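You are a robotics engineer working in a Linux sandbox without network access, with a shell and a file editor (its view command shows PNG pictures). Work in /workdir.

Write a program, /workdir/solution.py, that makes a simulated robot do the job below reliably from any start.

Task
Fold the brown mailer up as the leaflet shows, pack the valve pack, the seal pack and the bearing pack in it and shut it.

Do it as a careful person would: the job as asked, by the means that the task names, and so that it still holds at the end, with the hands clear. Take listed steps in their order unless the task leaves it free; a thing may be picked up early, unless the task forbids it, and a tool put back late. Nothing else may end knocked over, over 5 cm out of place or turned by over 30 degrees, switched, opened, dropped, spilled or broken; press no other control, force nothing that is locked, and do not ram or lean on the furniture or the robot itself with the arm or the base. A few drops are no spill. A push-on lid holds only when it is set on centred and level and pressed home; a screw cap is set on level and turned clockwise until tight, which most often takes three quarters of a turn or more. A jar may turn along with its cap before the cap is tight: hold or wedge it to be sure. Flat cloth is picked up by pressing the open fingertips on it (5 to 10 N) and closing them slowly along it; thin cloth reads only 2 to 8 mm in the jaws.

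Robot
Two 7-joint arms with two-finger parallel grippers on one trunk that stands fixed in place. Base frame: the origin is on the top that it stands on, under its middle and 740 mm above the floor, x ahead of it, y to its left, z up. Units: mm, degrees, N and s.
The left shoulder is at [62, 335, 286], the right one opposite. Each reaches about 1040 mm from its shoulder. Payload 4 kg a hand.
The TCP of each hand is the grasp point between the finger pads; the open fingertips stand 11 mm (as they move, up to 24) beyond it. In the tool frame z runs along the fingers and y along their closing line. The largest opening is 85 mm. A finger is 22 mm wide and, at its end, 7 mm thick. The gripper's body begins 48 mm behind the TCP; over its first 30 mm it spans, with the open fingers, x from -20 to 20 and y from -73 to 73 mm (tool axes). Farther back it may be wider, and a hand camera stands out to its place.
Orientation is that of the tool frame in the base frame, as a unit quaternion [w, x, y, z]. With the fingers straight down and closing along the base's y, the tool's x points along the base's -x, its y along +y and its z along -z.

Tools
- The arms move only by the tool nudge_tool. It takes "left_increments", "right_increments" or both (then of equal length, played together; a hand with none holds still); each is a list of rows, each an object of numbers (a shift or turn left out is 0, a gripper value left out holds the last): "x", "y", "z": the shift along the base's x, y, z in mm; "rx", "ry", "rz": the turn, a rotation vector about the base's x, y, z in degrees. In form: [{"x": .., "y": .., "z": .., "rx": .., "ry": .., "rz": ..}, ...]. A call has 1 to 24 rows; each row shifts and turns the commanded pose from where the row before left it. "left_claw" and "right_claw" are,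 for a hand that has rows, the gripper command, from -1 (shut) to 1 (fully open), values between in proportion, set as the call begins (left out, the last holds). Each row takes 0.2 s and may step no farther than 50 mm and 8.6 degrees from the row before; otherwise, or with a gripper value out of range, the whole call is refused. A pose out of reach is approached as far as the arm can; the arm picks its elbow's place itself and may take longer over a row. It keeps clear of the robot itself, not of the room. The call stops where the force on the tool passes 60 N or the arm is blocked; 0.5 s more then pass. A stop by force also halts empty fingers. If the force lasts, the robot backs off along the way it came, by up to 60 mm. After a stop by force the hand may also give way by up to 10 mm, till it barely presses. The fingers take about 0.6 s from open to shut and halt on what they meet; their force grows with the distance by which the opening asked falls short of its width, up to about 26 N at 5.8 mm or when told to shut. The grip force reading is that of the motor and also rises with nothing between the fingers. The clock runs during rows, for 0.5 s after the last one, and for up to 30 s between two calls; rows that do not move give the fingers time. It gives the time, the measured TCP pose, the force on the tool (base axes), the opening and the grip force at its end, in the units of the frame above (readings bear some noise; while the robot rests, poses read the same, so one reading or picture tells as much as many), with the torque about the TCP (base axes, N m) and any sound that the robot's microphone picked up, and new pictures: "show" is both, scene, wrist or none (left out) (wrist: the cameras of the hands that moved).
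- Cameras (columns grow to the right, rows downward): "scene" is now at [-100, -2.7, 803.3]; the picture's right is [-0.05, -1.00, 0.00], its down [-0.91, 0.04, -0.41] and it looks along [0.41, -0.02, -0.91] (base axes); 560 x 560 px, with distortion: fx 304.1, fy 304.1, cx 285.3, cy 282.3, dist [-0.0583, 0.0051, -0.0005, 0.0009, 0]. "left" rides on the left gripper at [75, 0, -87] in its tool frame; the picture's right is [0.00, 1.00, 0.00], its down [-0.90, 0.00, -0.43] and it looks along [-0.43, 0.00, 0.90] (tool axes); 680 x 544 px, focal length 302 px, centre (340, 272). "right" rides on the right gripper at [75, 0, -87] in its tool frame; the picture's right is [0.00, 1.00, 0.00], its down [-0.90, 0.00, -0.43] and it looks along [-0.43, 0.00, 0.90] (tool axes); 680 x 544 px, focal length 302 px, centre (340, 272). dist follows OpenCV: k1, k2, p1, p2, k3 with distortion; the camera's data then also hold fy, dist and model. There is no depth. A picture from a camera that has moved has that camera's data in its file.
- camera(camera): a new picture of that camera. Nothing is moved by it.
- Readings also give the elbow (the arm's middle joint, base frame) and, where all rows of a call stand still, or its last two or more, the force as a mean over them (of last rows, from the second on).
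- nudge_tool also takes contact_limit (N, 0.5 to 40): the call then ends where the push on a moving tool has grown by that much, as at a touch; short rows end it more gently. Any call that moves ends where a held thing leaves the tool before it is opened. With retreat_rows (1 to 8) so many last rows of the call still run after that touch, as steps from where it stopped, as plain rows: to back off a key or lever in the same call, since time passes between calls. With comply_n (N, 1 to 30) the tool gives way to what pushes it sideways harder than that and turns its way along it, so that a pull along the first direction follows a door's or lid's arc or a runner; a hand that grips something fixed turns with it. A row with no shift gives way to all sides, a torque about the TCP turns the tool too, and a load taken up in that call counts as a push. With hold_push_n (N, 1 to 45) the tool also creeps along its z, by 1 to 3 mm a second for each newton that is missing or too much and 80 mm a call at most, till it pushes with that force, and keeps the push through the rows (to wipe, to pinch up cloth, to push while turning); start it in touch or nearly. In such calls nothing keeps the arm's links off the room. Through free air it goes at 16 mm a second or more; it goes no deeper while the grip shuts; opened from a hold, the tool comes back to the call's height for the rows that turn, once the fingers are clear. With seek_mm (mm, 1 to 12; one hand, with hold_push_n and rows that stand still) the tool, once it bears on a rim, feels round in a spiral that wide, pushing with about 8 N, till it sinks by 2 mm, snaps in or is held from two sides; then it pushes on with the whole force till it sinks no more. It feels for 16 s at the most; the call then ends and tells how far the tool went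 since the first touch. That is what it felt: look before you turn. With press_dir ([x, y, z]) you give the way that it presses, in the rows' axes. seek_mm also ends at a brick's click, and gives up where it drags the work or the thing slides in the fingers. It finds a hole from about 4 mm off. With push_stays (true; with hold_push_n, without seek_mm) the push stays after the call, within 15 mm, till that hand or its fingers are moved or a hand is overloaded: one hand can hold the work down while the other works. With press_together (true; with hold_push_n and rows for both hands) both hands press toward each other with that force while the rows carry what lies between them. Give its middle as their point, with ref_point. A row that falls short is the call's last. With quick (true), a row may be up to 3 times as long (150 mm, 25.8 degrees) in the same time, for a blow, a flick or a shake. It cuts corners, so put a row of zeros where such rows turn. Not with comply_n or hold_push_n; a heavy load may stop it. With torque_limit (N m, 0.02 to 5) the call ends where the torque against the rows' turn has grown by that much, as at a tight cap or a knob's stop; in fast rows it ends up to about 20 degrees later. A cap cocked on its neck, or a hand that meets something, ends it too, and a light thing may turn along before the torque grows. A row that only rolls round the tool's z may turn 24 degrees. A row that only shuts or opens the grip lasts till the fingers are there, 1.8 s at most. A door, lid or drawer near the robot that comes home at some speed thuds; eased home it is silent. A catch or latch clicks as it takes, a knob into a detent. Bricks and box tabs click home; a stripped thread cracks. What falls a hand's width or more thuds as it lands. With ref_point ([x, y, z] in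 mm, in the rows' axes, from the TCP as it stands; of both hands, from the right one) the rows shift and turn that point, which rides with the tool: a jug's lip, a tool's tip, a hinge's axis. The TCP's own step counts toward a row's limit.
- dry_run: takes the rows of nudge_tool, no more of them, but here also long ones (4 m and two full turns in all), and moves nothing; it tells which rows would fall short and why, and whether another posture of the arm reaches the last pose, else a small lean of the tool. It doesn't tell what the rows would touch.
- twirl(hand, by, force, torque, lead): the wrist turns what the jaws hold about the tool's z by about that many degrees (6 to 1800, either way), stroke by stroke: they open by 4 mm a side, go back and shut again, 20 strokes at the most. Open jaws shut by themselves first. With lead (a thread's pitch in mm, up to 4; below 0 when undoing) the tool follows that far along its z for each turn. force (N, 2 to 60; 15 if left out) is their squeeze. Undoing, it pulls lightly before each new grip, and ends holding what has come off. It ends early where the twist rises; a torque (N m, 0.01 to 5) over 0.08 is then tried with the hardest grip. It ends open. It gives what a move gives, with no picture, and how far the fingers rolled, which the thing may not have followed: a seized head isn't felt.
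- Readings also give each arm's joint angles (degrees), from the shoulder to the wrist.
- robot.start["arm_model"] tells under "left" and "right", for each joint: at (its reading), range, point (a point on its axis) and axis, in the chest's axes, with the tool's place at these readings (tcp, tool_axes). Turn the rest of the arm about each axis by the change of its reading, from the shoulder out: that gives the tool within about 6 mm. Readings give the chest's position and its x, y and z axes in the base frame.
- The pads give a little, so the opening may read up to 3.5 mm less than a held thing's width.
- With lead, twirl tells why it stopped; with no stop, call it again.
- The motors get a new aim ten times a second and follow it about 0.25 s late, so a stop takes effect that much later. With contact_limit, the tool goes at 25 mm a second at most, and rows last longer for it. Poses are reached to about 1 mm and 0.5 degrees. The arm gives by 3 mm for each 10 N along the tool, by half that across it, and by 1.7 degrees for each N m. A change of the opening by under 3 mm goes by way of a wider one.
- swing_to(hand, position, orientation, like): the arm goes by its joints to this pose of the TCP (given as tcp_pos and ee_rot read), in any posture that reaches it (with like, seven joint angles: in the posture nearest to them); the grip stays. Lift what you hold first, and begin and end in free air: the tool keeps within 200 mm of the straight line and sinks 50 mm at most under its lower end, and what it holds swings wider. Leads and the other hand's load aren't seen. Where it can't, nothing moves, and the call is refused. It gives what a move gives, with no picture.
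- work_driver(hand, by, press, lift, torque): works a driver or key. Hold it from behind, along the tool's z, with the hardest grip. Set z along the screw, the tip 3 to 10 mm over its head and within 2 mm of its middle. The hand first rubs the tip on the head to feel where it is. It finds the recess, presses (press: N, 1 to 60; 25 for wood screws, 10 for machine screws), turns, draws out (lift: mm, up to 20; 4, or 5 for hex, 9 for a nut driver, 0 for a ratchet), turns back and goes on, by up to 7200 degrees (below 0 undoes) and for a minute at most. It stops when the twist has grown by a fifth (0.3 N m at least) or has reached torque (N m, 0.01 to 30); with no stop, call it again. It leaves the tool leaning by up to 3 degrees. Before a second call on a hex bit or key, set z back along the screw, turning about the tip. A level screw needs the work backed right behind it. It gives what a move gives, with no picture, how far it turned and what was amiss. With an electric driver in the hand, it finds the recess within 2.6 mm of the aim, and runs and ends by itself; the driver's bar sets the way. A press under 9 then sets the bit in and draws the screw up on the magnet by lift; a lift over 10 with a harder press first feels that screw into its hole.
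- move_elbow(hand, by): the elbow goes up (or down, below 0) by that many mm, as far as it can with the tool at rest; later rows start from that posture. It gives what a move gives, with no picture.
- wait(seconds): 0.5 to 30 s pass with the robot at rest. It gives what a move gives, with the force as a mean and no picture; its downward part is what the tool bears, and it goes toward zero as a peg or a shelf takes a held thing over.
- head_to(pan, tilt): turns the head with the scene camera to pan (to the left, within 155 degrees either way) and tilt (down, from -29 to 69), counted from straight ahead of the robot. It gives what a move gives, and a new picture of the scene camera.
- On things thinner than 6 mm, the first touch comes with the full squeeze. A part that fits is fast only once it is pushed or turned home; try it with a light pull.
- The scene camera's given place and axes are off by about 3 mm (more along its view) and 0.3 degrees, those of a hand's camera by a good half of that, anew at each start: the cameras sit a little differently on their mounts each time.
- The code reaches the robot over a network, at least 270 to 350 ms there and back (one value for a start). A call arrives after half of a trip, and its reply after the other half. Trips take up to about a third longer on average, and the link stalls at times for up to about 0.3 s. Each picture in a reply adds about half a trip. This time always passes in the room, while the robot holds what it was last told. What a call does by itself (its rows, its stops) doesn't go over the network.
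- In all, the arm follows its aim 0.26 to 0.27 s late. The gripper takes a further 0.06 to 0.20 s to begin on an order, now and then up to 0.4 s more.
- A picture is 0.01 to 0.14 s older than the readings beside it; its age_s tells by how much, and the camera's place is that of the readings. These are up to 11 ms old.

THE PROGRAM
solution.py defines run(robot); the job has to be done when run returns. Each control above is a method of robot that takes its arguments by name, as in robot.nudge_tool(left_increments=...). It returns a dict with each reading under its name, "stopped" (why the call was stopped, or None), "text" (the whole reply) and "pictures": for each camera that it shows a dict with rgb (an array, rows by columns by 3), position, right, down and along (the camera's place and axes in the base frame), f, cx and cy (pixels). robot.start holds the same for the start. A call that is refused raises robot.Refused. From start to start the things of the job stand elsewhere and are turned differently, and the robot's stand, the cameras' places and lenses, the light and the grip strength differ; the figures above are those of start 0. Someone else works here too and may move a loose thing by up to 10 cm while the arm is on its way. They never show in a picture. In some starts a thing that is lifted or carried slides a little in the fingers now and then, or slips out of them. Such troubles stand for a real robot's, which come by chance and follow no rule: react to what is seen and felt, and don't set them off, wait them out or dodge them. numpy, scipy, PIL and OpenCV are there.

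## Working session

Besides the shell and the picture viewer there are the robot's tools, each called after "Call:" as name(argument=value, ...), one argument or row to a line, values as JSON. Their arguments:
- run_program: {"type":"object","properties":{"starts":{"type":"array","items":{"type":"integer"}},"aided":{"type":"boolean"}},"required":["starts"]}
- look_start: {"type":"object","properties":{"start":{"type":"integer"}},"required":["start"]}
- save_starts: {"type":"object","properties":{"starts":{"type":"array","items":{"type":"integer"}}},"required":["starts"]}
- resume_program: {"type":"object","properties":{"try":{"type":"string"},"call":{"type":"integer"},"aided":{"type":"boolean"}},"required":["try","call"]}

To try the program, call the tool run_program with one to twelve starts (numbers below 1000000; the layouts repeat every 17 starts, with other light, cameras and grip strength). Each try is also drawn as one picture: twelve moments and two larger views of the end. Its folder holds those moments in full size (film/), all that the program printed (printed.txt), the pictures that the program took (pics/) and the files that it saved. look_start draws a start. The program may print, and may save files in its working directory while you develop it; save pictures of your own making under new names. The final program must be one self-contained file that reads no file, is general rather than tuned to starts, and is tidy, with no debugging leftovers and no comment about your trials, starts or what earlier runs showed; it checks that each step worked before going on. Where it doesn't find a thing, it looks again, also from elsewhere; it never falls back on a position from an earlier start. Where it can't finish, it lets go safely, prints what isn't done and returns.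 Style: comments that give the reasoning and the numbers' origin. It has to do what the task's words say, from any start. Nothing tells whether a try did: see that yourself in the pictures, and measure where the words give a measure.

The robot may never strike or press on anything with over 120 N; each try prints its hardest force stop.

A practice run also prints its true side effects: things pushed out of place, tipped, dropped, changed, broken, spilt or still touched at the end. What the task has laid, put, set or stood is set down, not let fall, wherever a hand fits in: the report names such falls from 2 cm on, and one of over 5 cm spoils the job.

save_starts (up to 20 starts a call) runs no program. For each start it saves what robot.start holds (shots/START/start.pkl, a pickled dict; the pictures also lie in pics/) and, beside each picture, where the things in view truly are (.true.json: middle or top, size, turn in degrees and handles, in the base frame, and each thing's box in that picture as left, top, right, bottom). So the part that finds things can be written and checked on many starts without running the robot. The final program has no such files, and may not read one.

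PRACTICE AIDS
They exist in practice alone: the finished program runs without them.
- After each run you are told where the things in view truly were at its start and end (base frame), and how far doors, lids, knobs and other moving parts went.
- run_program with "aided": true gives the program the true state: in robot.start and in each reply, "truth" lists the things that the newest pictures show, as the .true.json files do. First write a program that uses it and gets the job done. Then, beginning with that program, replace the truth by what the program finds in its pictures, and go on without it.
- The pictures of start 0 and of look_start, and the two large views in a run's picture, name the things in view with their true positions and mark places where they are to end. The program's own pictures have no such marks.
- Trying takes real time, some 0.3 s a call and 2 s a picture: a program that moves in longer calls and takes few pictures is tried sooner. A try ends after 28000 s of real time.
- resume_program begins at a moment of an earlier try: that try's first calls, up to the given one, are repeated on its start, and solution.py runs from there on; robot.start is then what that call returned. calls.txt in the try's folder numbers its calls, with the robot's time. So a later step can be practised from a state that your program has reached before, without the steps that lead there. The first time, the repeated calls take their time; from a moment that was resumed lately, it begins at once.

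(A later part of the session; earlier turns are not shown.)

```bash
cd /workdir; wc -l dev/*.py | tail -50; cat dev/b.sh; cat dev/sub.py; cat dev/dbg.py
```

```text
    76 dev/mock.py
     8 dev/p1.py
     9 dev/p2.py
    10 dev/p3.py
   241 dev/place.py
   512 dev/plans.py
     9 dev/q1.py
    14 dev/q10.py
    10 dev/q11.py
    14 dev/q12.py
    11 dev/q13.py
    15 dev/q14.py
    16 dev/q15.py
    13 dev/q2.py
    34 dev/q20.py
    11 dev/q21.py
    12 dev/q22.py
    12 dev/q23.py
    14 dev/q24.py
     6 dev/q25.py
    11 dev/q26.py
    22 dev/q3.py
     9 dev/q4.py
     8 dev/q5.py
    23 dev/q6.py
     3 dev/q7.py
     8 dev/q8.py
     6 dev/q9.py
     2 dev/r1.py
    21 dev/rect.py
   363 dev/rig.py
    35 dev/rl.py
   154 dev/scene.py
   141 dev/scene_050.py
   450 dev/see.py
   446 dev/see_050.py
     2 dev/sub.py
    19 dev/t1.py
     9 dev/t2.py
    16 dev/t3.py
    14 dev/t4.py
    12 dev/t5.py
    12 dev/t6.py
    10 dev/t7.py
    20 dev/top.py
    19 dev/v1.py
    13 dev/v2.py
    13 dev/v3.py
    14 dev/v4.py
  4625 total
cd /workdir; cat dev/core.py dev/rig.py dev/see.py dev/scene.py dev/plans.py dev/place.py dev/job.py "$@" > solution.py
def sub(f,a,b,n=1):
    f='/workdir/dev/'+f+'.py'; s=open(f).read(); assert s.count(a)>=1,(f,a); assert n==0 or s.count(a)==n,(f,a,s.count(a)); open(f,'w').write(s.replace(a,b))


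# ---- development helpers (not part of the final program)
import pickle, time, traceback, copy
np.set_printoptions(precision=1,suppress=True,linewidth=250)
MOCK=globals().get('MOCK',False)
OVERRIDE=globals().get('OVERRIDE',False)
NAMES={'front wall':'front','back wall':'back','lid':'lid','tuck flap':'tuck'}
for _s,_n in ((1,'right'),(-1,'left')):
    for _a,_b in (('front ear','front ear'),('back ear','back ear'),('outer wall','outer'),('wall top','top'),('inner wall','inner'),('lid wing','wing')): NAMES[f'{_n} {_a}']=(_b,_s)
def short(n): return n if isinstance(n,str) else ''.join(w[0] for w in n[0].split())+'+-'[n[1]<0]
class D: log=None; truth={}; fresh=set(); job=None; looks=[]; calls=0; brief=[]; seen={}; replies=[]; snaps={}
def say(*a,brief=False):
    line=' '.join(map(str,a))
    if D.log: D.log.write(line+'\n'); D.log.flush()
    if brief: D.brief.append(line)
def now(): return f"[{D.calls} {D.job.rig.reply['time_s']:.0f}s]"
class Rec:
    def __init__(s,r): s.r=r; s.start=r.start; s.Refused=r.Refused; s.note(r.start)
    def note(s,x):
        if x.get('pictures'):
            for t in x.get('truth') or []:
                n=t['name'].replace('brown mailer ',''); D.truth[n]=t; D.fresh.add(n)
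    def __getattr__(s,n):
        def f(**k):
            x=getattr(s.r,n)(**k); D.calls+=1; s.note(x)
            if not MOCK: D.replies.append((D.calls,n,k,{a:({c:{i:j for i,j in p.items() if i!='rgb'} for c,p in b.items()} if a=='pictures' and b else b) for a,b in x.items() if a!='arm_model'}))
            return x
        return f
def true_box(old):
    m=D.truth.get('brown mailer') if 'brown mailer' in D.fresh else None
    folds={NAMES[n]:t['now'] for n,t in D.truth.items() if n in NAMES and n in D.fresh}
    return (Mailer(*m['centre'][:2],m['yaw'],old.folds|folds) if m else old.folded(folds)),folds,m
def pack_box(b): return (b.x,b.y,b.yaw,dict(b.folds))
def tilt_of(p):
    a=p[1]; c=a[:,0]; return f"lean({np.degrees(np.arctan2(-a[0,2],-a[2,2])):.0f},{np.degrees(np.arcsin(np.clip(-a[1,2],-1,1))):.0f},{'+-'[int(c[np.abs(c[:2]).argmax()]<0)]}{'uv'[np.abs(c[:2]).argmax()]})@{(p[0]+a@END).round()}"
def wrapm(cls,name):
    def deco(f):
        old=getattr(cls,name); setattr(cls,name,lambda s,*a,**k: f(old,s,*a,**k))
    return deco
FITS=[]
@wrapm(Eyes,'fit')
def _(old,s,*a,**k):
    f=old(s,*a,**k); FITS.append(f); return f
@wrapm(Scene,'look')
def _(old,s,*a,**k):
    if MOCK: return old(s,*a,**k)
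    D.fresh=set(); del FITS[:]; c=D.calls; t=time.process_time()
    rec=dict(call=c,guess=pack_box(s.box),doubts=dict(s.doubts),mounts=s.eyes.mounts,doubt=s.eyes.doubt,levels=dict(s.eyes.levels))
    g=s.box; box=old(s,*a,**k); fit=next((f for f in FITS if f.box is box),FITS[-1]); T,folds,m=true_box(box)
    rec|=dict(fit=pack_box(box),true=pack_box(T),known=list(folds),floor=bool(m)); D.looks.append(rec)
    line=f"  look{now()} ({box.x:.0f},{box.y:.0f},{box.yaw:.0f}) shift {apart(g,box):.0f} edges {fit.edges} stray {fit.stray:.3f} n{len(FITS)} cpu {time.process_time()-t:.1f}"
    ch={n:a for n,a in box.folds.items() if abs(a-D.seen.get(n,0))>2.5 or rec['doubts'].get(n,0)>7}; D.seen|=ch
    line+=' '+' '.join(f"{short(n)}={a:.0f}"+(f"~{fit.spread[n]:.0f}" if fit.spread.get(n,0)>2.5 else '') for n,a in ch.items())
    if D.truth:
        bad={n:a for n,a in folds.items() if abs(a-box.folds[n])>3.5}
        line+=(f" | err {apart(T,box):.1f}"+(f" tilt {m['tilt']:.0f}" if m['tilt']>2 else '') if m else ' | nofloor')+''.join(f" {short(n)}:{box.folds[n]:.0f}/{a:.0f}" for n,a in bad.items())
        if OVERRIDE:
            big={n:a for n,a in bad.items() if abs(a-box.folds[n])>9 and n[0]!='top' or n[0]=='top' and abs(a-box.folds[n])>25}
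            if big or apart(T,box)>7:
                s.box=box=T.folded({n:0 for n in PANELS if n not in s.doubts and abs(T.folds[n])<6}); line+=' OVERRIDE'; D.brief.append(f'OVR{D.calls}')
    say(line); return box
@wrapm(Rig,'play')
def _(old,s,paths,*a,**k):
    r=old(s,paths,*a,**k); m=D.job.scene.box
    if m and not MOCK:
        extra=[l[:90] for l in s.reply['text'].split('\n') if any(w in l for w in ('sound','hear','click','reach','itself','crack'))]+[str(s.reply['stopped'])[:110]]*bool(s.reply['stopped'])
        say('   ',now(),*[f"{h[0]}{m.from_base(s.point(h,(0,0,reach(s.opening[h])))).round()} F{s.force(h)@m.axes} w{s.width(h)}" for h in paths],*extra)
    return r
@wrapm(Job,'approach')
def _(old,s,step):
    try: w=old(s,step)
    except Trouble as e:
        say('  approach failed:',e,len(step.plans),len(step.holds),[(round(p.score),p.hand) for p in s.chooser.pairings(step,s.scene.box)][:8]); raise
    say(f"  way{now()} {w.score:.0f}",w.hand,tilt_of(w.plan.poses[0]),'hold',tilt_of(w.hold.poses[-1])); return w
@wrapm(Chooser,'places')
def _(old,s,box):
    t=time.process_time(); w,p=old(s,box); say('places',*[np.round([b.x,b.y,b.yaw]) for b in (box,w,p)],'cpu',round(time.process_time()-t)); return w,p
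def pack_line(s,name):
    p=s.packs.get(name); t=D.truth.get(name) if name in D.fresh else None
    return f"{name} {p and np.round(p[:3])} {p and p.size} true {t and np.round([*t['centre'],t['yaw']])}"
@wrapm(Scene,'search')
def _(old,s,name,*a):
    D.fresh=set(); c=D.calls; r=old(s,name,*a); say('  search',now(),D.calls-c,pack_line(s,name)); return r
@wrapm(Job,'reach_over')
def _(old,s,*a):
    h,g,t=r=old(s,*a); say('  grasp',h,g.jaws,tilt_of(g.poses[0]),'to',t[0].round()); return r
@wrapm(Rig,'route')
def _(old,s,goals,*a):
    t=time.process_time(); r=old(s,goals,*a); t=time.process_time()-t
    if r is None:
        for h,p in goals.items():
            o=s.survey(OTHER[h],stack([s.pose(OTHER[h])]),0)[1]; say('   margins',h,s.margins(h,stack([s.pose(h)]),s.opening[h],o,a[0]),s.margins(h,stack([p]),s.opening[h],o,a[0]))
    if r is None or t>4: say('  route','FAILED' if r is None else 'slow',round(t),{h:p[0].round() for h,p in goals.items()})
    return r
@wrapm(Scene,'survey')
def _(old,s):
    old(s)
    for n in PACK_SIZES: say(' ',pack_line(s,n))
    if not MOCK: pickle.dump(dict(table=vars(s.room.table),room={k:v for k,v in vars(s.room).items() if k!='table'},box=(s.box.x,s.box.y,s.box.yaw),packs={n:tuple(p) for n,p in s.packs.items()},reply={k:v for k,v in s.rig.reply.items() if k!='pictures'}),open('scene.pkl','wb'))
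def action(name):
    @wrapm(Job,name)
    def _(old,s,*a):
        label=' '.join([name]+[getattr(x,'__name__',None) or (short(x) if isinstance(x,(str,tuple)) and name not in('drag','tip_floor') else str(x) if isinstance(x,int) else '') for x in a]).strip()
        if name=='tip_floor': say('  tip',round(a[0].score),a[0].hand,tilt_of(a[0].plan.poses[1]),'hold',tilt_of(a[0].hold.poses[-1]))
        say(label,now()); D.brief.append(label.replace(' pack','').replace(' ','_'))
        try: return old(s,*a)
        except Trouble as e: say('  !!',type(e).__name__,e,now()); D.brief.append(f'!!({str(e)[:50]})@{D.calls}'); raise
for _n in 'swing prise haul drag tip_floor overfold fold_ear bend roll carry fold_wing shut push_lid stand_back'.split(): action(_n)
@wrapm(Rig,'raise_elbow')
def _(old,s,h):
    c,t=D.calls,s.reply['time_s']; off=lambda: np.linalg.norm(s.arms[h].elbow(s.arms[h].joints(s.pose(h)))-s.reply[h+'_elbow']); a=off(); p=s.pose(h)
    old(s,h)
    if D.calls>c or a>60: say('    elbow',now(),h,round(a),'->',round(off()),f"{s.reply['time_s']-t:.1f}s tool {gap(p,s.pose(h))[0]:.1f}",s.reply['stopped'] or '')
def snap(j):
    sc,r=j.scene,j.rig
    if MOCK or not sc.box: return
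    D.snaps[D.calls]=dict(box=pack_box(sc.box),work=j.work and pack_box(j.work),doubts=dict(sc.doubts),packs={n:tuple(p) for n,p in sc.packs.items()},eyes=(sc.eyes.mounts,sc.eyes.doubt,dict(sc.eyes.levels)),
        rig={k:copy.deepcopy(getattr(r,k)) for k in 'aim opening pressing gripping laden'.split()},hold=j.hold and tuple(j.hold),reply={k:v for k,v in r.reply.items() if k!='pictures'})
    D.snaps['taken']=j.taken
for _n in ('attempt','pack'):
    @wrapm(Job,_n)
    def _(old,s,*a):
        snap(s); return old(s,*a)
def restore(robot,folder,call):
    L=pickle.load(open(f'/workdir/runs/{folder}/log.pkl','rb')); d=L['snaps'][call]; S=pickle.load(open(f'/workdir/runs/{folder}/scene.pkl','rb')); pickle.dump(S,open('scene.pkl','wb'))
    robot.start=L['start']; D.calls=call
    j=Job(robot); sc,r=j.scene,j.rig; vars(r).update(d['rig']); r.reply=d['reply']; j.hold=d['hold'] and Plan(*d['hold']); j.taken=L['snaps']['taken']
    sc.room=Room.__new__(Room); vars(sc.room).update(S['room']); sc.room.table=Rectangle.__new__(Rectangle); vars(sc.room.table).update(S['table']); r.obstacles.append(lambda p: sc.room.gap(p))
    sc.box=sc.seen=Mailer(*d['box']); j.work=d.get('work') and Mailer(*d['work']); sc.doubts=d['doubts']; sc.packs={n:Pack(*p) for n,p in d['packs'].items()}; sc.eyes.mounts,sc.eyes.doubt,sc.eyes.levels=d['eyes']; j.chooser=Chooser(r,sc.room)
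    return j
def resumed(robot):
    j=restore(robot,*RESUME[:2])
    try: RESUME[2](j)
    except Trouble as e: print('Stopped',e)
    j.stand_back()
_run=resumed if 'RESUME' in globals() else run
_init=Job.__init__
def _keep(s,r): _init(s,r); D.job=s
Job.__init__=_keep
def run(robot):
    D.log=open(globals().get('LOG','log.txt'),'w'); t=time.process_time()
    try: _run(Rec(robot))
    except Exception: say(traceback.format_exc()); print(traceback.format_exc()[-900:])
    finally:
        if not MOCK: pickle.dump(dict(looks=D.looks,replies=D.replies,snaps=D.snaps,start={k:v for k,v in D.job.rig.robot.start.items() if k!='pictures'}),open('log.pkl','wb'))
        print(' '.join(D.brief[-globals().get('TAIL',8):]),now(),'cpu',round(time.process_time()-t))
```

```bash
cd /workdir; cat dev/job.py
```

```text
# ----------------------------------------------------------------- the job

def split(items, *lengths):
    cuts = np.cumsum(lengths).tolist()
    return [items[a:b] for a, b in zip((0, *cuts), (*cuts, None))]


def bent_apart(one, other, panels):
    """How far these panels' corners lie from where they are in the other state, in the mailer frame."""
    return max((np.linalg.norm(one.on(name, PANEL_POINTS[name]) - other.on(name, PANEL_POINTS[name]), axis=1).max()
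                for name in panels), default=0)


# The front wall can be gripped from 40 degrees on; the back wall counts as raised from 55.
RAISED = {"front": 40, "back": 55}


class Job:
    def __init__(self, robot):
        self.rig = Rig(robot)
        self.scene = Scene(self.rig)
        self.chooser = self.work = self.hold = self.taken = self.before = self.set_at = None
        self.clicks = 0

    # -- what all steps share

    def holds_so(self, hand, hold):
        """Whether the hand is holding just so already. An overload ends its press."""
        return (hand in self.rig.pressing and self.rig.force(hand)[2] > hold.newtons / 2
                and max(gap(self.hold.poses[-1], hold.poses[-1])) < 0.5)

    def approach(self, step):
        """Bring one hand to the start of the best plan that it can get to, and the other over the place to hold."""
        rig, box = self.rig, self.scene.box
        for way in self.chooser.pairings(step, box, self.holds_so)[:8]:
            helper = OTHER[way.hand]
            goals = {way.hand: box.place(way.plan.poses[0])}
            if not self.holds_so(helper, way.hold):
                goals[helper] = box.place(way.hold.poses[0])
            self.let_go(goals)
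            if rig.go(goals, self.scene.cloud(), {way.hand: way.plan.opening, helper: way.hold.opening}):
                return way
        raise Slip("the arms find no way to work together")

    def hold_down(self, hand, hold):
        rig, box = self.rig, self.scene.box
        for pose, jaws in zip(hold.poses[1:], hold.jaws[1:]):
            rig.stroke(hand, [box.place(pose)], jaws, step=15)
        if hold.opening and not hold.jaws[-1]:
            self.check_card(hand)
        rig.press(hand, hold.newtons)
        self.hold = hold
        self.scene.expect(hold.folds)

    def begin(self, make, *part):
        """Get ready for a step; gives the working hand, its plan and its path.

        The step is planned anew if a look from close by shows the mailer to lie otherwise."""
        scene = self.scene
        for _ in range(3):
            planned = scene.box
            step = make(planned, *part)
            way = self.approach(step)
            off = apart(planned, scene.look())
            if off > 40:
                raise Slip("the mailer lies elsewhere")
            if off < 12 and bent_apart(planned, scene.box, step.folds) < 6:
                break
        if OTHER[way.hand] not in self.rig.pressing:
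            self.hold_down(OTHER[way.hand], way.hold)
            scene.look()
        self.before = scene.box
        scene.expect(step.folds)
        return way.hand, way.plan, [scene.box.place(pose) for pose in way.plan.poses]

    def check_card(self, hand):
        """Card reads about 3 mm in the jaws."""
        self.rig.gripping.add(hand)
        if not 1 < self.rig.width(hand) < 6:
            raise Slip("the fingers missed the card")

    def take(self, hand, pose):
        self.rig.stroke(hand, [pose], step=25)
        self.rig.move(hand, [pose], 0)
        self.check_card(hand)

    def let_go(self, hands=HANDS):
        rig = self.rig
        for hand in rig.gripping & set(hands):
            rig.gripping.discard(hand)
            at = rig.pose(hand)
            rig.move(hand, [at] * 2 + [drawn(at, 45)], GRIP_JAWS + 8)

    def attempt(self, action, *part):
        """Do an action, as far as it goes, and look what came of it."""
        try:
            self.put_back()
            action(*part)
        except Slip:
            self.let_go()
        self.scene.look()
        if self.scene.in_doubt:
            self.stand_back()
            self.scene.look()
        return self.scene.box

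    def stand_back(self):
        self.let_go()
        with contextlib.suppress(Slip):
            self.scene.park()

    def put_back(self):
        """Once the long walls stand, a mailer that has left the work place is drawn back to it by its front wall."""
        rig, scene, planned = self.rig, self.scene, self.scene.box
        if not self.work or apart(planned, self.work) < 35 or lid_down(planned) > 20:
            return
        ways = [Pairing(0, hand, plan) for plan in grips([planned], "front") for hand in HANDS]
        if tow := self.chooser.tow(planned, self.work, ways, AT_A_PINCH):
            hand, (approach, grip) = tow.grip.hand, tow.grip.plan.poses
            self.let_go()
            if (rig.go({hand: planned.place(approach), OTHER[hand]: tow.aside}, scene.cloud(), {hand: GRIP_JAWS})
                    and apart(planned, scene.look()) < 6):
                self.take(hand, scene.box.place(grip))
                self.drag(tow)
                self.let_go()
                scene.look()

    def insist(self, panel, aim, least, action, *part):
        """Repeat an action till the panel rests at the aim; in the end the least will do."""
        for _ in range(4):
            if self.attempt(action, *part).folds[panel] >= aim:
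                return
        if self.scene.box.folds[panel] < least:
            raise Trouble("a panel does not stay folded")

    # -- front and back walls

    def raise_long_walls(self):
        scene = self.scene
        scene.survey()
        self.chooser = Chooser(self.rig, scene.room)
        work, tip = self.chooser.places(scene.box)
        for _ in range(14):
            if not any(scene.box.folds.values()):
                self.clear_way(work, tip)
            box = scene.box
            tipped = box.folds["back"] > RAISED["back"]
            if tipped and apart(box, work) < 20:
                self.work = work
                return self.insist("front", 72, 62, self.overfold)
            if box.folds["front"] > RAISED["front"]:
                self.attempt(self.haul, None if tipped else tip, work)
            elif tipped or box.folds["front"] or self.chooser.direct_way(box, tip):
                self.attempt(self.prise, "front")
            else:
                self.attempt(self.swing, tip)
        raise Trouble("the long walls do not come up")

    def swing(self, goal):
        found = self.chooser.swing(self.scene.box, goal)
        if not found:
            raise Trouble("there is no room to work on the mailer")
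        pivot, angle, _ = found
        hand, _, path = self.begin(swinging, pivot, angle)
        self.scene.box = swung(self.scene.box, pivot, angle)
        self.rig.stroke(hand, path[1:], step=15)

    def prise(self, panel):
        """The finger comes down lightly on the table, and is pushed on against the edge till it has its bite."""
        rig = self.rig
        hand, plan, (_, low, *path) = self.begin(prising_up, panel)
        push, deeper = self.scene.box.axes @ plan.push, 0
        rig.brace(OTHER[hand], self.hold.newtons, 0.45 * BITE_N * push)
        rig.stroke(hand, [low], rest=1)
        bearing, height = rig.force(hand)[2], min(rig.point(hand, END + corner)[2] for corner in FINGERTIP)
        lift = (bearing - 2.5) / 3 if bearing > 1.5 else -np.clip(height + 0.5, 0.5, 2.5)
        *arc, off = [shifted(pose, lift * W) for pose in path]
        for _ in range(4):
            rig.stroke(hand, [shifted(arc[0], deeper * push)], step=6, rest=2)
            # Friction on the table is no part of the bite.
            missing = BITE_N + rig.force(hand) @ push + 0.5 * max(rig.force(hand)[2], 0)
            if abs(missing) < 3.5 or self.before.folds[panel] >= 6:
                break
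            deeper += np.clip(missing / 1.5, -3, 5)
        else:
            if missing > BITE_N / 2:
                rig.move(hand, [shifted(low, 15 * W)])
                raise Slip("no edge was felt")
        rig.stroke(hand, [shifted(pose, deeper * max(cos(angle), 0) * push) for pose, angle in zip(arc, PRISED)])
        rig.stroke(hand, [off])

    def haul(self, tip, work):
        """With the front wall in hand: to the tipping place, the floor tipped, on to the work place; as far as one grip serves."""
        rig, scene, chooser = self.rig, self.scene, self.chooser
        planned = scene.box
        for tow in chooser.hauls(planned, tip, work):
            hand, poses = tow.grip.hand, tow.grip.plan.poses
            if rig.go({hand: planned.place(poses[0]), OTHER[hand]: tow.aside}, scene.cloud(), {hand: CARRY_JAWS}):
                break
        else:
            raise Trouble("no arm can move the mailer")
        if apart(planned, scene.look()) > 12:
            return
        scene.expect({"front": CARRIED})
        self.take(hand, scene.box.place(poses[1]))
        # The wall's edge sticks on a pad as the jaws draw it upright, so the grip ends up to 6 mm short.
        short = np.clip(rig.pose(hand)[0][2] - poses[1][0][2], 0, 8) * W @ poses[1][1]
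        poses = [shifted(pose, pose[1] @ short) for pose in poses]
        tow = tow._replace(grip=tow.grip._replace(plan=tow.grip.plan._replace(poses=poses)))
        try:
            self.drag(tow)
            if tow.grip.hold:
                self.tip_floor(tow.grip)
                tow = chooser.tow(scene.box, work, [tow.grip], AT_A_PINCH)
                if tow and rig.go({OTHER[hand]: tow.aside}, scene.cloud()):
                    self.drag(tow)
        finally:
            scene.expect({"front": 58})
        _, bending, easing, _ = split(self.in_hand(hand, poses), 2, 4, 3)
        rig.stroke(hand, bending, rest=8)
        rig.stroke(hand, easing)
        self.let_go()

    def in_hand(self, hand, poses):
        """The path of a grip on the front wall, shifted to where the hand has it now."""
        path = [self.scene.box.place(pose) for pose in poses]
        return [shifted(pose, (self.rig.aim[hand][0] - path[1][0]) * (1, 1, 0)) for pose in path]

    def drag(self, tow):
        """The wall is lifted by 1 mm on the way, which eases the friction."""
        path = [state.place(tow.grip.plan.poses[1]) for state in tow.way]
        self.scene.box = self.scene.box.moved(tow.way[-1].x, tow.way[-1].y, tow.way[-1].yaw)
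        self.rig.stroke(tow.grip.hand, [shifted(pose, W) for pose in path[1:]] + path[-1:], step=25)

    def tip_floor(self, grip):
        """The other hand holds the back wall flat till the floor stands upright.

        From there the floor itself pins the crease to the table, as a strut
        with 14 N, and can go on to 141 degrees."""
        rig, scene, hand, helper = self.rig, self.scene, grip.hand, OTHER[grip.hand]
        if not rig.go({helper: scene.look().place(grip.hold.poses[0])}, scene.cloud(), {helper: 0}):
            raise Slip("the other hand cannot get to the lid")
        box = scene.look()
        self.hold_down(helper, grip.hold)
        _, up, over, back = split(self.in_hand(hand, grip.plan.poses), 2 + len(LEFT_OFF), len(TIP_UP), len(TIP_OVER))
        scene.expect(self.chooser.tipping.folds)
        rig.stroke(hand, up + [shifted(up[-1], -3.5 * W)], rest=2)
        sink = 3.5 + np.clip((14 - rig.force(hand)[2]) / 3.3, -2, 3)
        rig.stroke(hand, [shifted(up[-1], -sink * W)])
        upright = tipping_states(box)[len(TIP_UP) - 1]
        if not any(rig.go({helper: aside}, upright.to_base(upright.points())) for aside in self.chooser.waits(box, grip)):
            rig.stroke(hand, up[::-1] + back[-1:])
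            raise Slip("the other hand cannot leave the lid")
        rig.stroke(hand, [shifted(pose, -sink * share * W) for pose, share in zip(over, (1, 0.8, 0.5, 0, 0, 0))])
        rig.wait(CREEP)
        rig.stroke(hand, back)
        scene.expect({"front": CARRIED}, LOCKED * 2)
        scene.look()

    def overfold(self):
        hand, _, path = self.begin(overfolding)
        self.rig.stroke(hand, path[1:-4], rest=12)
        self.rig.stroke(hand, path[-4:])

    # -- ears and side walls

    def fold_ears(self):
        for ear in EARS:
            self.insist(ear, 70, 58, self.fold_ear, ear)

    def fold_ear(self, ear):
        # It may have been bent back against something as its wall rose.
        self.scene.doubts[ear] = MOVED
        hand, _, path = self.begin(ear_folding, ear)
        self.rig.stroke(hand, path[1:-3], rest=3)
        self.rig.stroke(hand, path[-3:])

    def raise_outer_walls(self):
        for s in (1, -1):
            self.raise_outer_wall(s)

    def raise_outer_wall(self, s):
        """The outer wall is lifted by the inner one, which can be gripped once it stands at 40 degrees to the table."""
        for _ in range(6):
            if sum(self.scene.box.folds[name, s] for name in ("outer", "top", "inner")) < 40:
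                self.attempt(self.prise, ("inner", s))
            elif self.attempt(self.bend, outer_lifting, s).folds["outer", s] >= 38:
                return
        if self.scene.box.folds["outer", s] < 28:
            raise Trouble("an outer wall does not stay up")

    def bend(self, make, *part):
        """Grip an end panel, take it round, wait a moment and ease it back."""
        hand, _, path = self.begin(make, *part)
        self.take(hand, path[1])
        self.rig.stroke(hand, path[2:-3], rest=3)
        self.rig.stroke(hand, path[-3:])
        self.let_go([hand])

    def roll_inner_walls(self):
        """Each of a wall's two tabs clicks home. Failing the clicks, a wall that stays upright by itself is locked too."""
        for s in (1, -1):
            self.clicks = 0
            for _ in range(3):
                self.attempt(self.roll, s)
                if self.clicks >= 2:
                    break
            else:
                if self.scene.box.folds["outer", s] < 82:
                    raise Trouble("an inner wall does not stay in its slots")
                self.expect_locked(s)

    def expect_locked(self, s):
        self.scene.expect(UPRIGHT | {"back": 87} | {ear: min(self.scene.box.folds[ear], 100) for ear in EARS}, 3)
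        self.scene.expect(side_folds(s, 90, 180) | {ear: 90 for ear in EARS if ear[1] == s}, LOCKED)

    def roll(self, s):
        rig, scene = self.rig, self.scene
        free = scene.box
        hand, _, path = self.begin(rolling, s)
        helper, scene.box = OTHER[hand], self.before
        if min(scene.box.folds[name] for name in UPRIGHT) < 80:
            self.let_walls_out(helper, free)
            raise Slip("the long walls were not drawn upright")
        _, bending, closing, (*pinching, pinch) = split(path, 1, 6, 5)
        try:
            rig.stroke(hand, bending, step=20)
            rig.stroke(hand, closing)
            for pose, jaws in zip(pinching, ROLL_JAWS[1:]):
                rig.stroke(hand, [pose] * 2, jaws)
            if not free.rolled():
                # From 91 degrees on, the long walls' corners would catch the side wall's top: the ears are let go.
                rig.move(helper, [shifted(rig.pose(helper), mm * W) for mm in (2, 4, 6)], rig.width(helper) + 15)
            for _ in range(3):
                if self.press_home(hand, pinch):
                    break
                rig.move(hand, [shifted(pinch, 2 * W)] * 2, ROLL_JAWS[2])
        finally:
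            at = rig.pose(hand)
            rig.move(hand, [shifted(at, 4 * W)] * 2 + [shifted(at, 80 * W - 12 * free.axes[:, 1])], 25 if self.clicks >= 2 else 50)
            if self.clicks >= 2:
                self.expect_locked(s)
            else:
                scene.expect(side_folds(s, 55, 100))
                self.let_walls_out(helper, free)

    def let_walls_out(self, hand, free):
        """The hand on the ears goes back the way it came, so that it drags none of them along."""
        if not free.rolled():
            for pose, jaws in list(zip(self.hold.poses, self.hold.jaws))[-2::-1]:
                self.rig.move(hand, [shifted(self.scene.box.place(pose), 3 * W)], jaws, step=15)
            self.scene.expect({name: free.folds[name] for name in self.hold.folds})

    def press_home(self, hand, pinch):
        """Only a full pinch brings the tabs over their slots, but it also jams them: the jaws ease while the palm presses."""
        rig = self.rig
        rig.stroke(hand, [pinch] * 2, 0)
        if not 7 < rig.width(hand) < 14 or rig.force(hand)[2] > 28:
            raise Slip("the jaws did not close on the three layers of card")
        for jaws in (0, 6, 9.5):
            rig.move(hand, [rig.aim[hand]], jaws, rest=6, hold_push_n=45, press_dir=[0, 0, -1])
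            self.clicks += rig.reply["text"].count("click")
            if self.clicks >= 2:
                return True
        return False

    # -- packs

    def clear_way(self, work, tip):
        """Set packs aside that the card would sweep along, or that lie where the hands will work."""
        scene = self.scene
        box = scene.box
        way = self.chooser.direct_way(box, tip) or (self.chooser.swing(box, tip) or [[]])[-1]
        self.taken = swept_by([box, *way, *towed(tip, work)], 12) | swept_by([work.folded({"back": 90})], 40)
        for name, pack in list(scene.packs.items()):
            if read(self.taken, pack.points()).any():
                with contextlib.suppress(Trouble):
                    self.carry(name, self.spare_places)
                if name not in scene.packs:
                    scene.search(name)
                scene.look()

    def spare_places(self, name):
        others = [cv2.convexHull(pack.corners(15)[:, :2].astype(np.float32))[:, 0] for n, pack in self.scene.packs.items() if n != name]
        return self.chooser.spare_places(self.scene.packs[name], self.taken | painted(others))

    def berths(self, name):
        return [berth(self.scene.box, name, self.scene.packs[name].size[1])]

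    def pack_all(self):
        for name in BERTHS:
            self.pack(name)

    def pack(self, name):
        """A pack that no arm can both grip and set in its berth is first moved to where it can be gripped upright."""
        scene = self.scene
        for _ in range(7):
            if name not in scene.packs and not scene.search(name):
                raise Trouble(f"the {name} is not in sight")
            if stowed(scene.packs[name], scene.box):
                del scene.packs[name]
                return
            with contextlib.suppress(Slip):
                self.put_back()
                direct = self.chooser.carries(scene.packs[name], self.berths(name), scene.box)
                self.carry(name, self.berths if direct else self.spare_places)
        raise Trouble(f"the {name} could not be brought into the box")

    def reach_over(self, name, targets):
        """Hover over a pack and see it from there; gives the hand, its grasp and the target."""
        rig, scene = self.rig, self.scene
        for _ in range(4):
            pack = scene.packs[name]
            for hand, grasp, target in self.chooser.carries(pack, targets(name), scene.box)[:8]:
                over, above = (shifted(within(pose, grasp.poses[0]), HOVER * W) for pose in (pack.pose(), target))
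                aside = rig.parked(OTHER[hand], rig.survey(hand, stack([over, above]), grasp.opening)[1])
                if (aside and rig.can_carry(hand, over, above, aside, scene.cloud(without=name))
                        and rig.go({hand: over, OTHER[hand]: aside}, scene.cloud(), {hand: grasp.opening})):
                    break
            else:
                raise Trouble(f"no arm can move the {name}")
            seen = scene.search(name, pack)
            if not seen:
                break
            # A pack looks the same from both ends.
            spin = wrap(2 * (seen.yaw - pack.yaw)) / 2
            scene.packs[name] = seen._replace(yaw=pack.yaw + spin)
            if seen.size == pack.size and abs(spin) < 15 and np.linalg.norm(within(seen.pose(), grasp.poses[0])[0] - rig.pose(hand)[0] + HOVER * W) < 25:
                return hand, grasp, target
        raise Slip(f"the {name} was lost from sight")

    def carry(self, name, targets):
        rig, scene = self.rig, self.scene
        hand, grasp, target = self.reach_over(name, targets)
        pack = scene.packs.pop(name)
        take = within(pack.pose(), grasp.poses[0])

        def check():
            if abs(rig.width(hand) - grasp.jaws[0]) > 8:
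                raise Slip(f"the {name} is not in the hand")

        try:
            rig.stroke(hand, [shifted(take, 28 * W)], step=30)
            rig.stroke(hand, [take], step=5, contact_limit=6)
            rig.move(hand, [take] * 2, 0)
            rig.gripping.add(hand)
            rig.laden.add(hand)
            check()
            rig.stroke(hand, [shifted(take, HOVER * W)], step=30)
            check()
            if not rig.go({hand: shifted(within(target, grasp.poses[0]), HOVER * W)}, scene.cloud()):
                target = pack.pose()
            elif targets == self.berths:
                berth_in_box = scene.box.local(target)
                target = scene.look().place(berth_in_box)
            down = within(target, grasp.poses[0])
            rig.stroke(hand, [shifted(down, 68 * W)])
            check()
        finally:
            self.set_down(hand, grasp.jaws[0])
        # Where it was set down as planned, it need not be looked for.
        if self.set_at is not None and abs(self.set_at - down[0][2]) < 22:
            (x, y, _), axes = target
            scene.packs[name] = pack._replace(x=x, y=y, yaw=np.degrees(np.arctan2(axes[1, 0], axes[0, 0])))

    def set_down(self, hand, width):
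        """Lower what the hand holds till it bears on something, open a little and rise."""
        rig = self.rig
        self.set_at = None
        if hand in rig.laden and rig.width(hand) > 12:
            rig.move(hand, [shifted(rig.aim[hand], -(rig.point(hand, reach(width) * W)[2] - 2) * W)], step=5, contact_limit=3)
            self.set_at = rig.pose(hand)[0][2] if rig.width(hand) > 12 else None
        rig.gripping.discard(hand)
        rig.laden.discard(hand)
        at = rig.pose(hand)
        rig.move(hand, [at] * 2 + [shifted(drawn(at, 25), 60 * W)], width + 10)

    # -- the lid

    def fold_flaps(self):
        for s in (1, -1):
            self.insist(("wing", s), 81, 72, self.fold_wing, s)
        self.insist("tuck", 45, 35, self.bend, tuck_folding)

    def fold_wing(self, s):
        """The finger goes on till the crease resists, and waits there while the card creeps."""
        rig = self.rig
        hand, _, path = self.begin(wing_folding, s)
        rig.stroke(hand, path[1:-3])
        rig.move(hand, [shifted(path[-4], -10 * self.before.axes @ self.before.panel("lid")[0][:, 2])], step=2, contact_limit=3.5)
        rig.wait(CREEP)
        rig.stroke(hand, path[-3:])

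    def shut_lid(self):
        """With its tuck flap outside the front wall the lid springs back to 60 degrees or less, so one that stays lower has it inside."""
        for _ in range(8):
            down = lid_down(self.scene.box)
            if down > 85:
                return
            if down < 30:
                self.attempt(self.push_lid)
            elif down < 68:
                self.attempt(self.shut)
            else:
                self.attempt(self.push_lid, 94, 91)
        raise Trouble("the lid does not stay shut")

    def push_lid(self, *angles):
        hand, _, path = self.begin(lid_lowering, *angles)
        stopped = self.rig.move(hand, path[1:-2], step=15, rest=10, contact_limit=12)
        self.rig.stroke(hand, [shifted(self.rig.pose(hand), 20 * W)] if stopped else path[-2:])

    def shut(self):
        rig = self.rig
        hand, _, path = self.begin(shutting)
        bending, entering, closing = split(path, 8, 2)
        try:
            rig.stroke(hand, bending, step=15)
            rig.stroke(hand, entering, contact_limit=8)
            rig.stroke(hand, closing, step=15, rest=5)
        finally:
            rig.move(hand, [shifted(rig.pose(hand), 60 * W)], step=12)


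STAGES = [("raise the front and back walls", Job.raise_long_walls), ("fold the ears in", Job.fold_ears),
          ("raise the outer walls", Job.raise_outer_walls), ("roll the inner walls into their slots", Job.roll_inner_walls),
          ("pack the three packs", Job.pack_all), ("fold the lid's wings and tuck flap", Job.fold_flaps),
          ("shut the lid", Job.shut_lid)]


def run(robot):
    job = Job(robot)
    for k, (_, stage) in enumerate(STAGES):
        try:
            stage(job)
        except (Trouble, robot.Refused) as why:
            print(f"Stopped: {why}. Not done: " + "; ".join(name for name, _ in STAGES[k:]) + ".")
            break
    if job.scene.box:
        job.stand_back()
```

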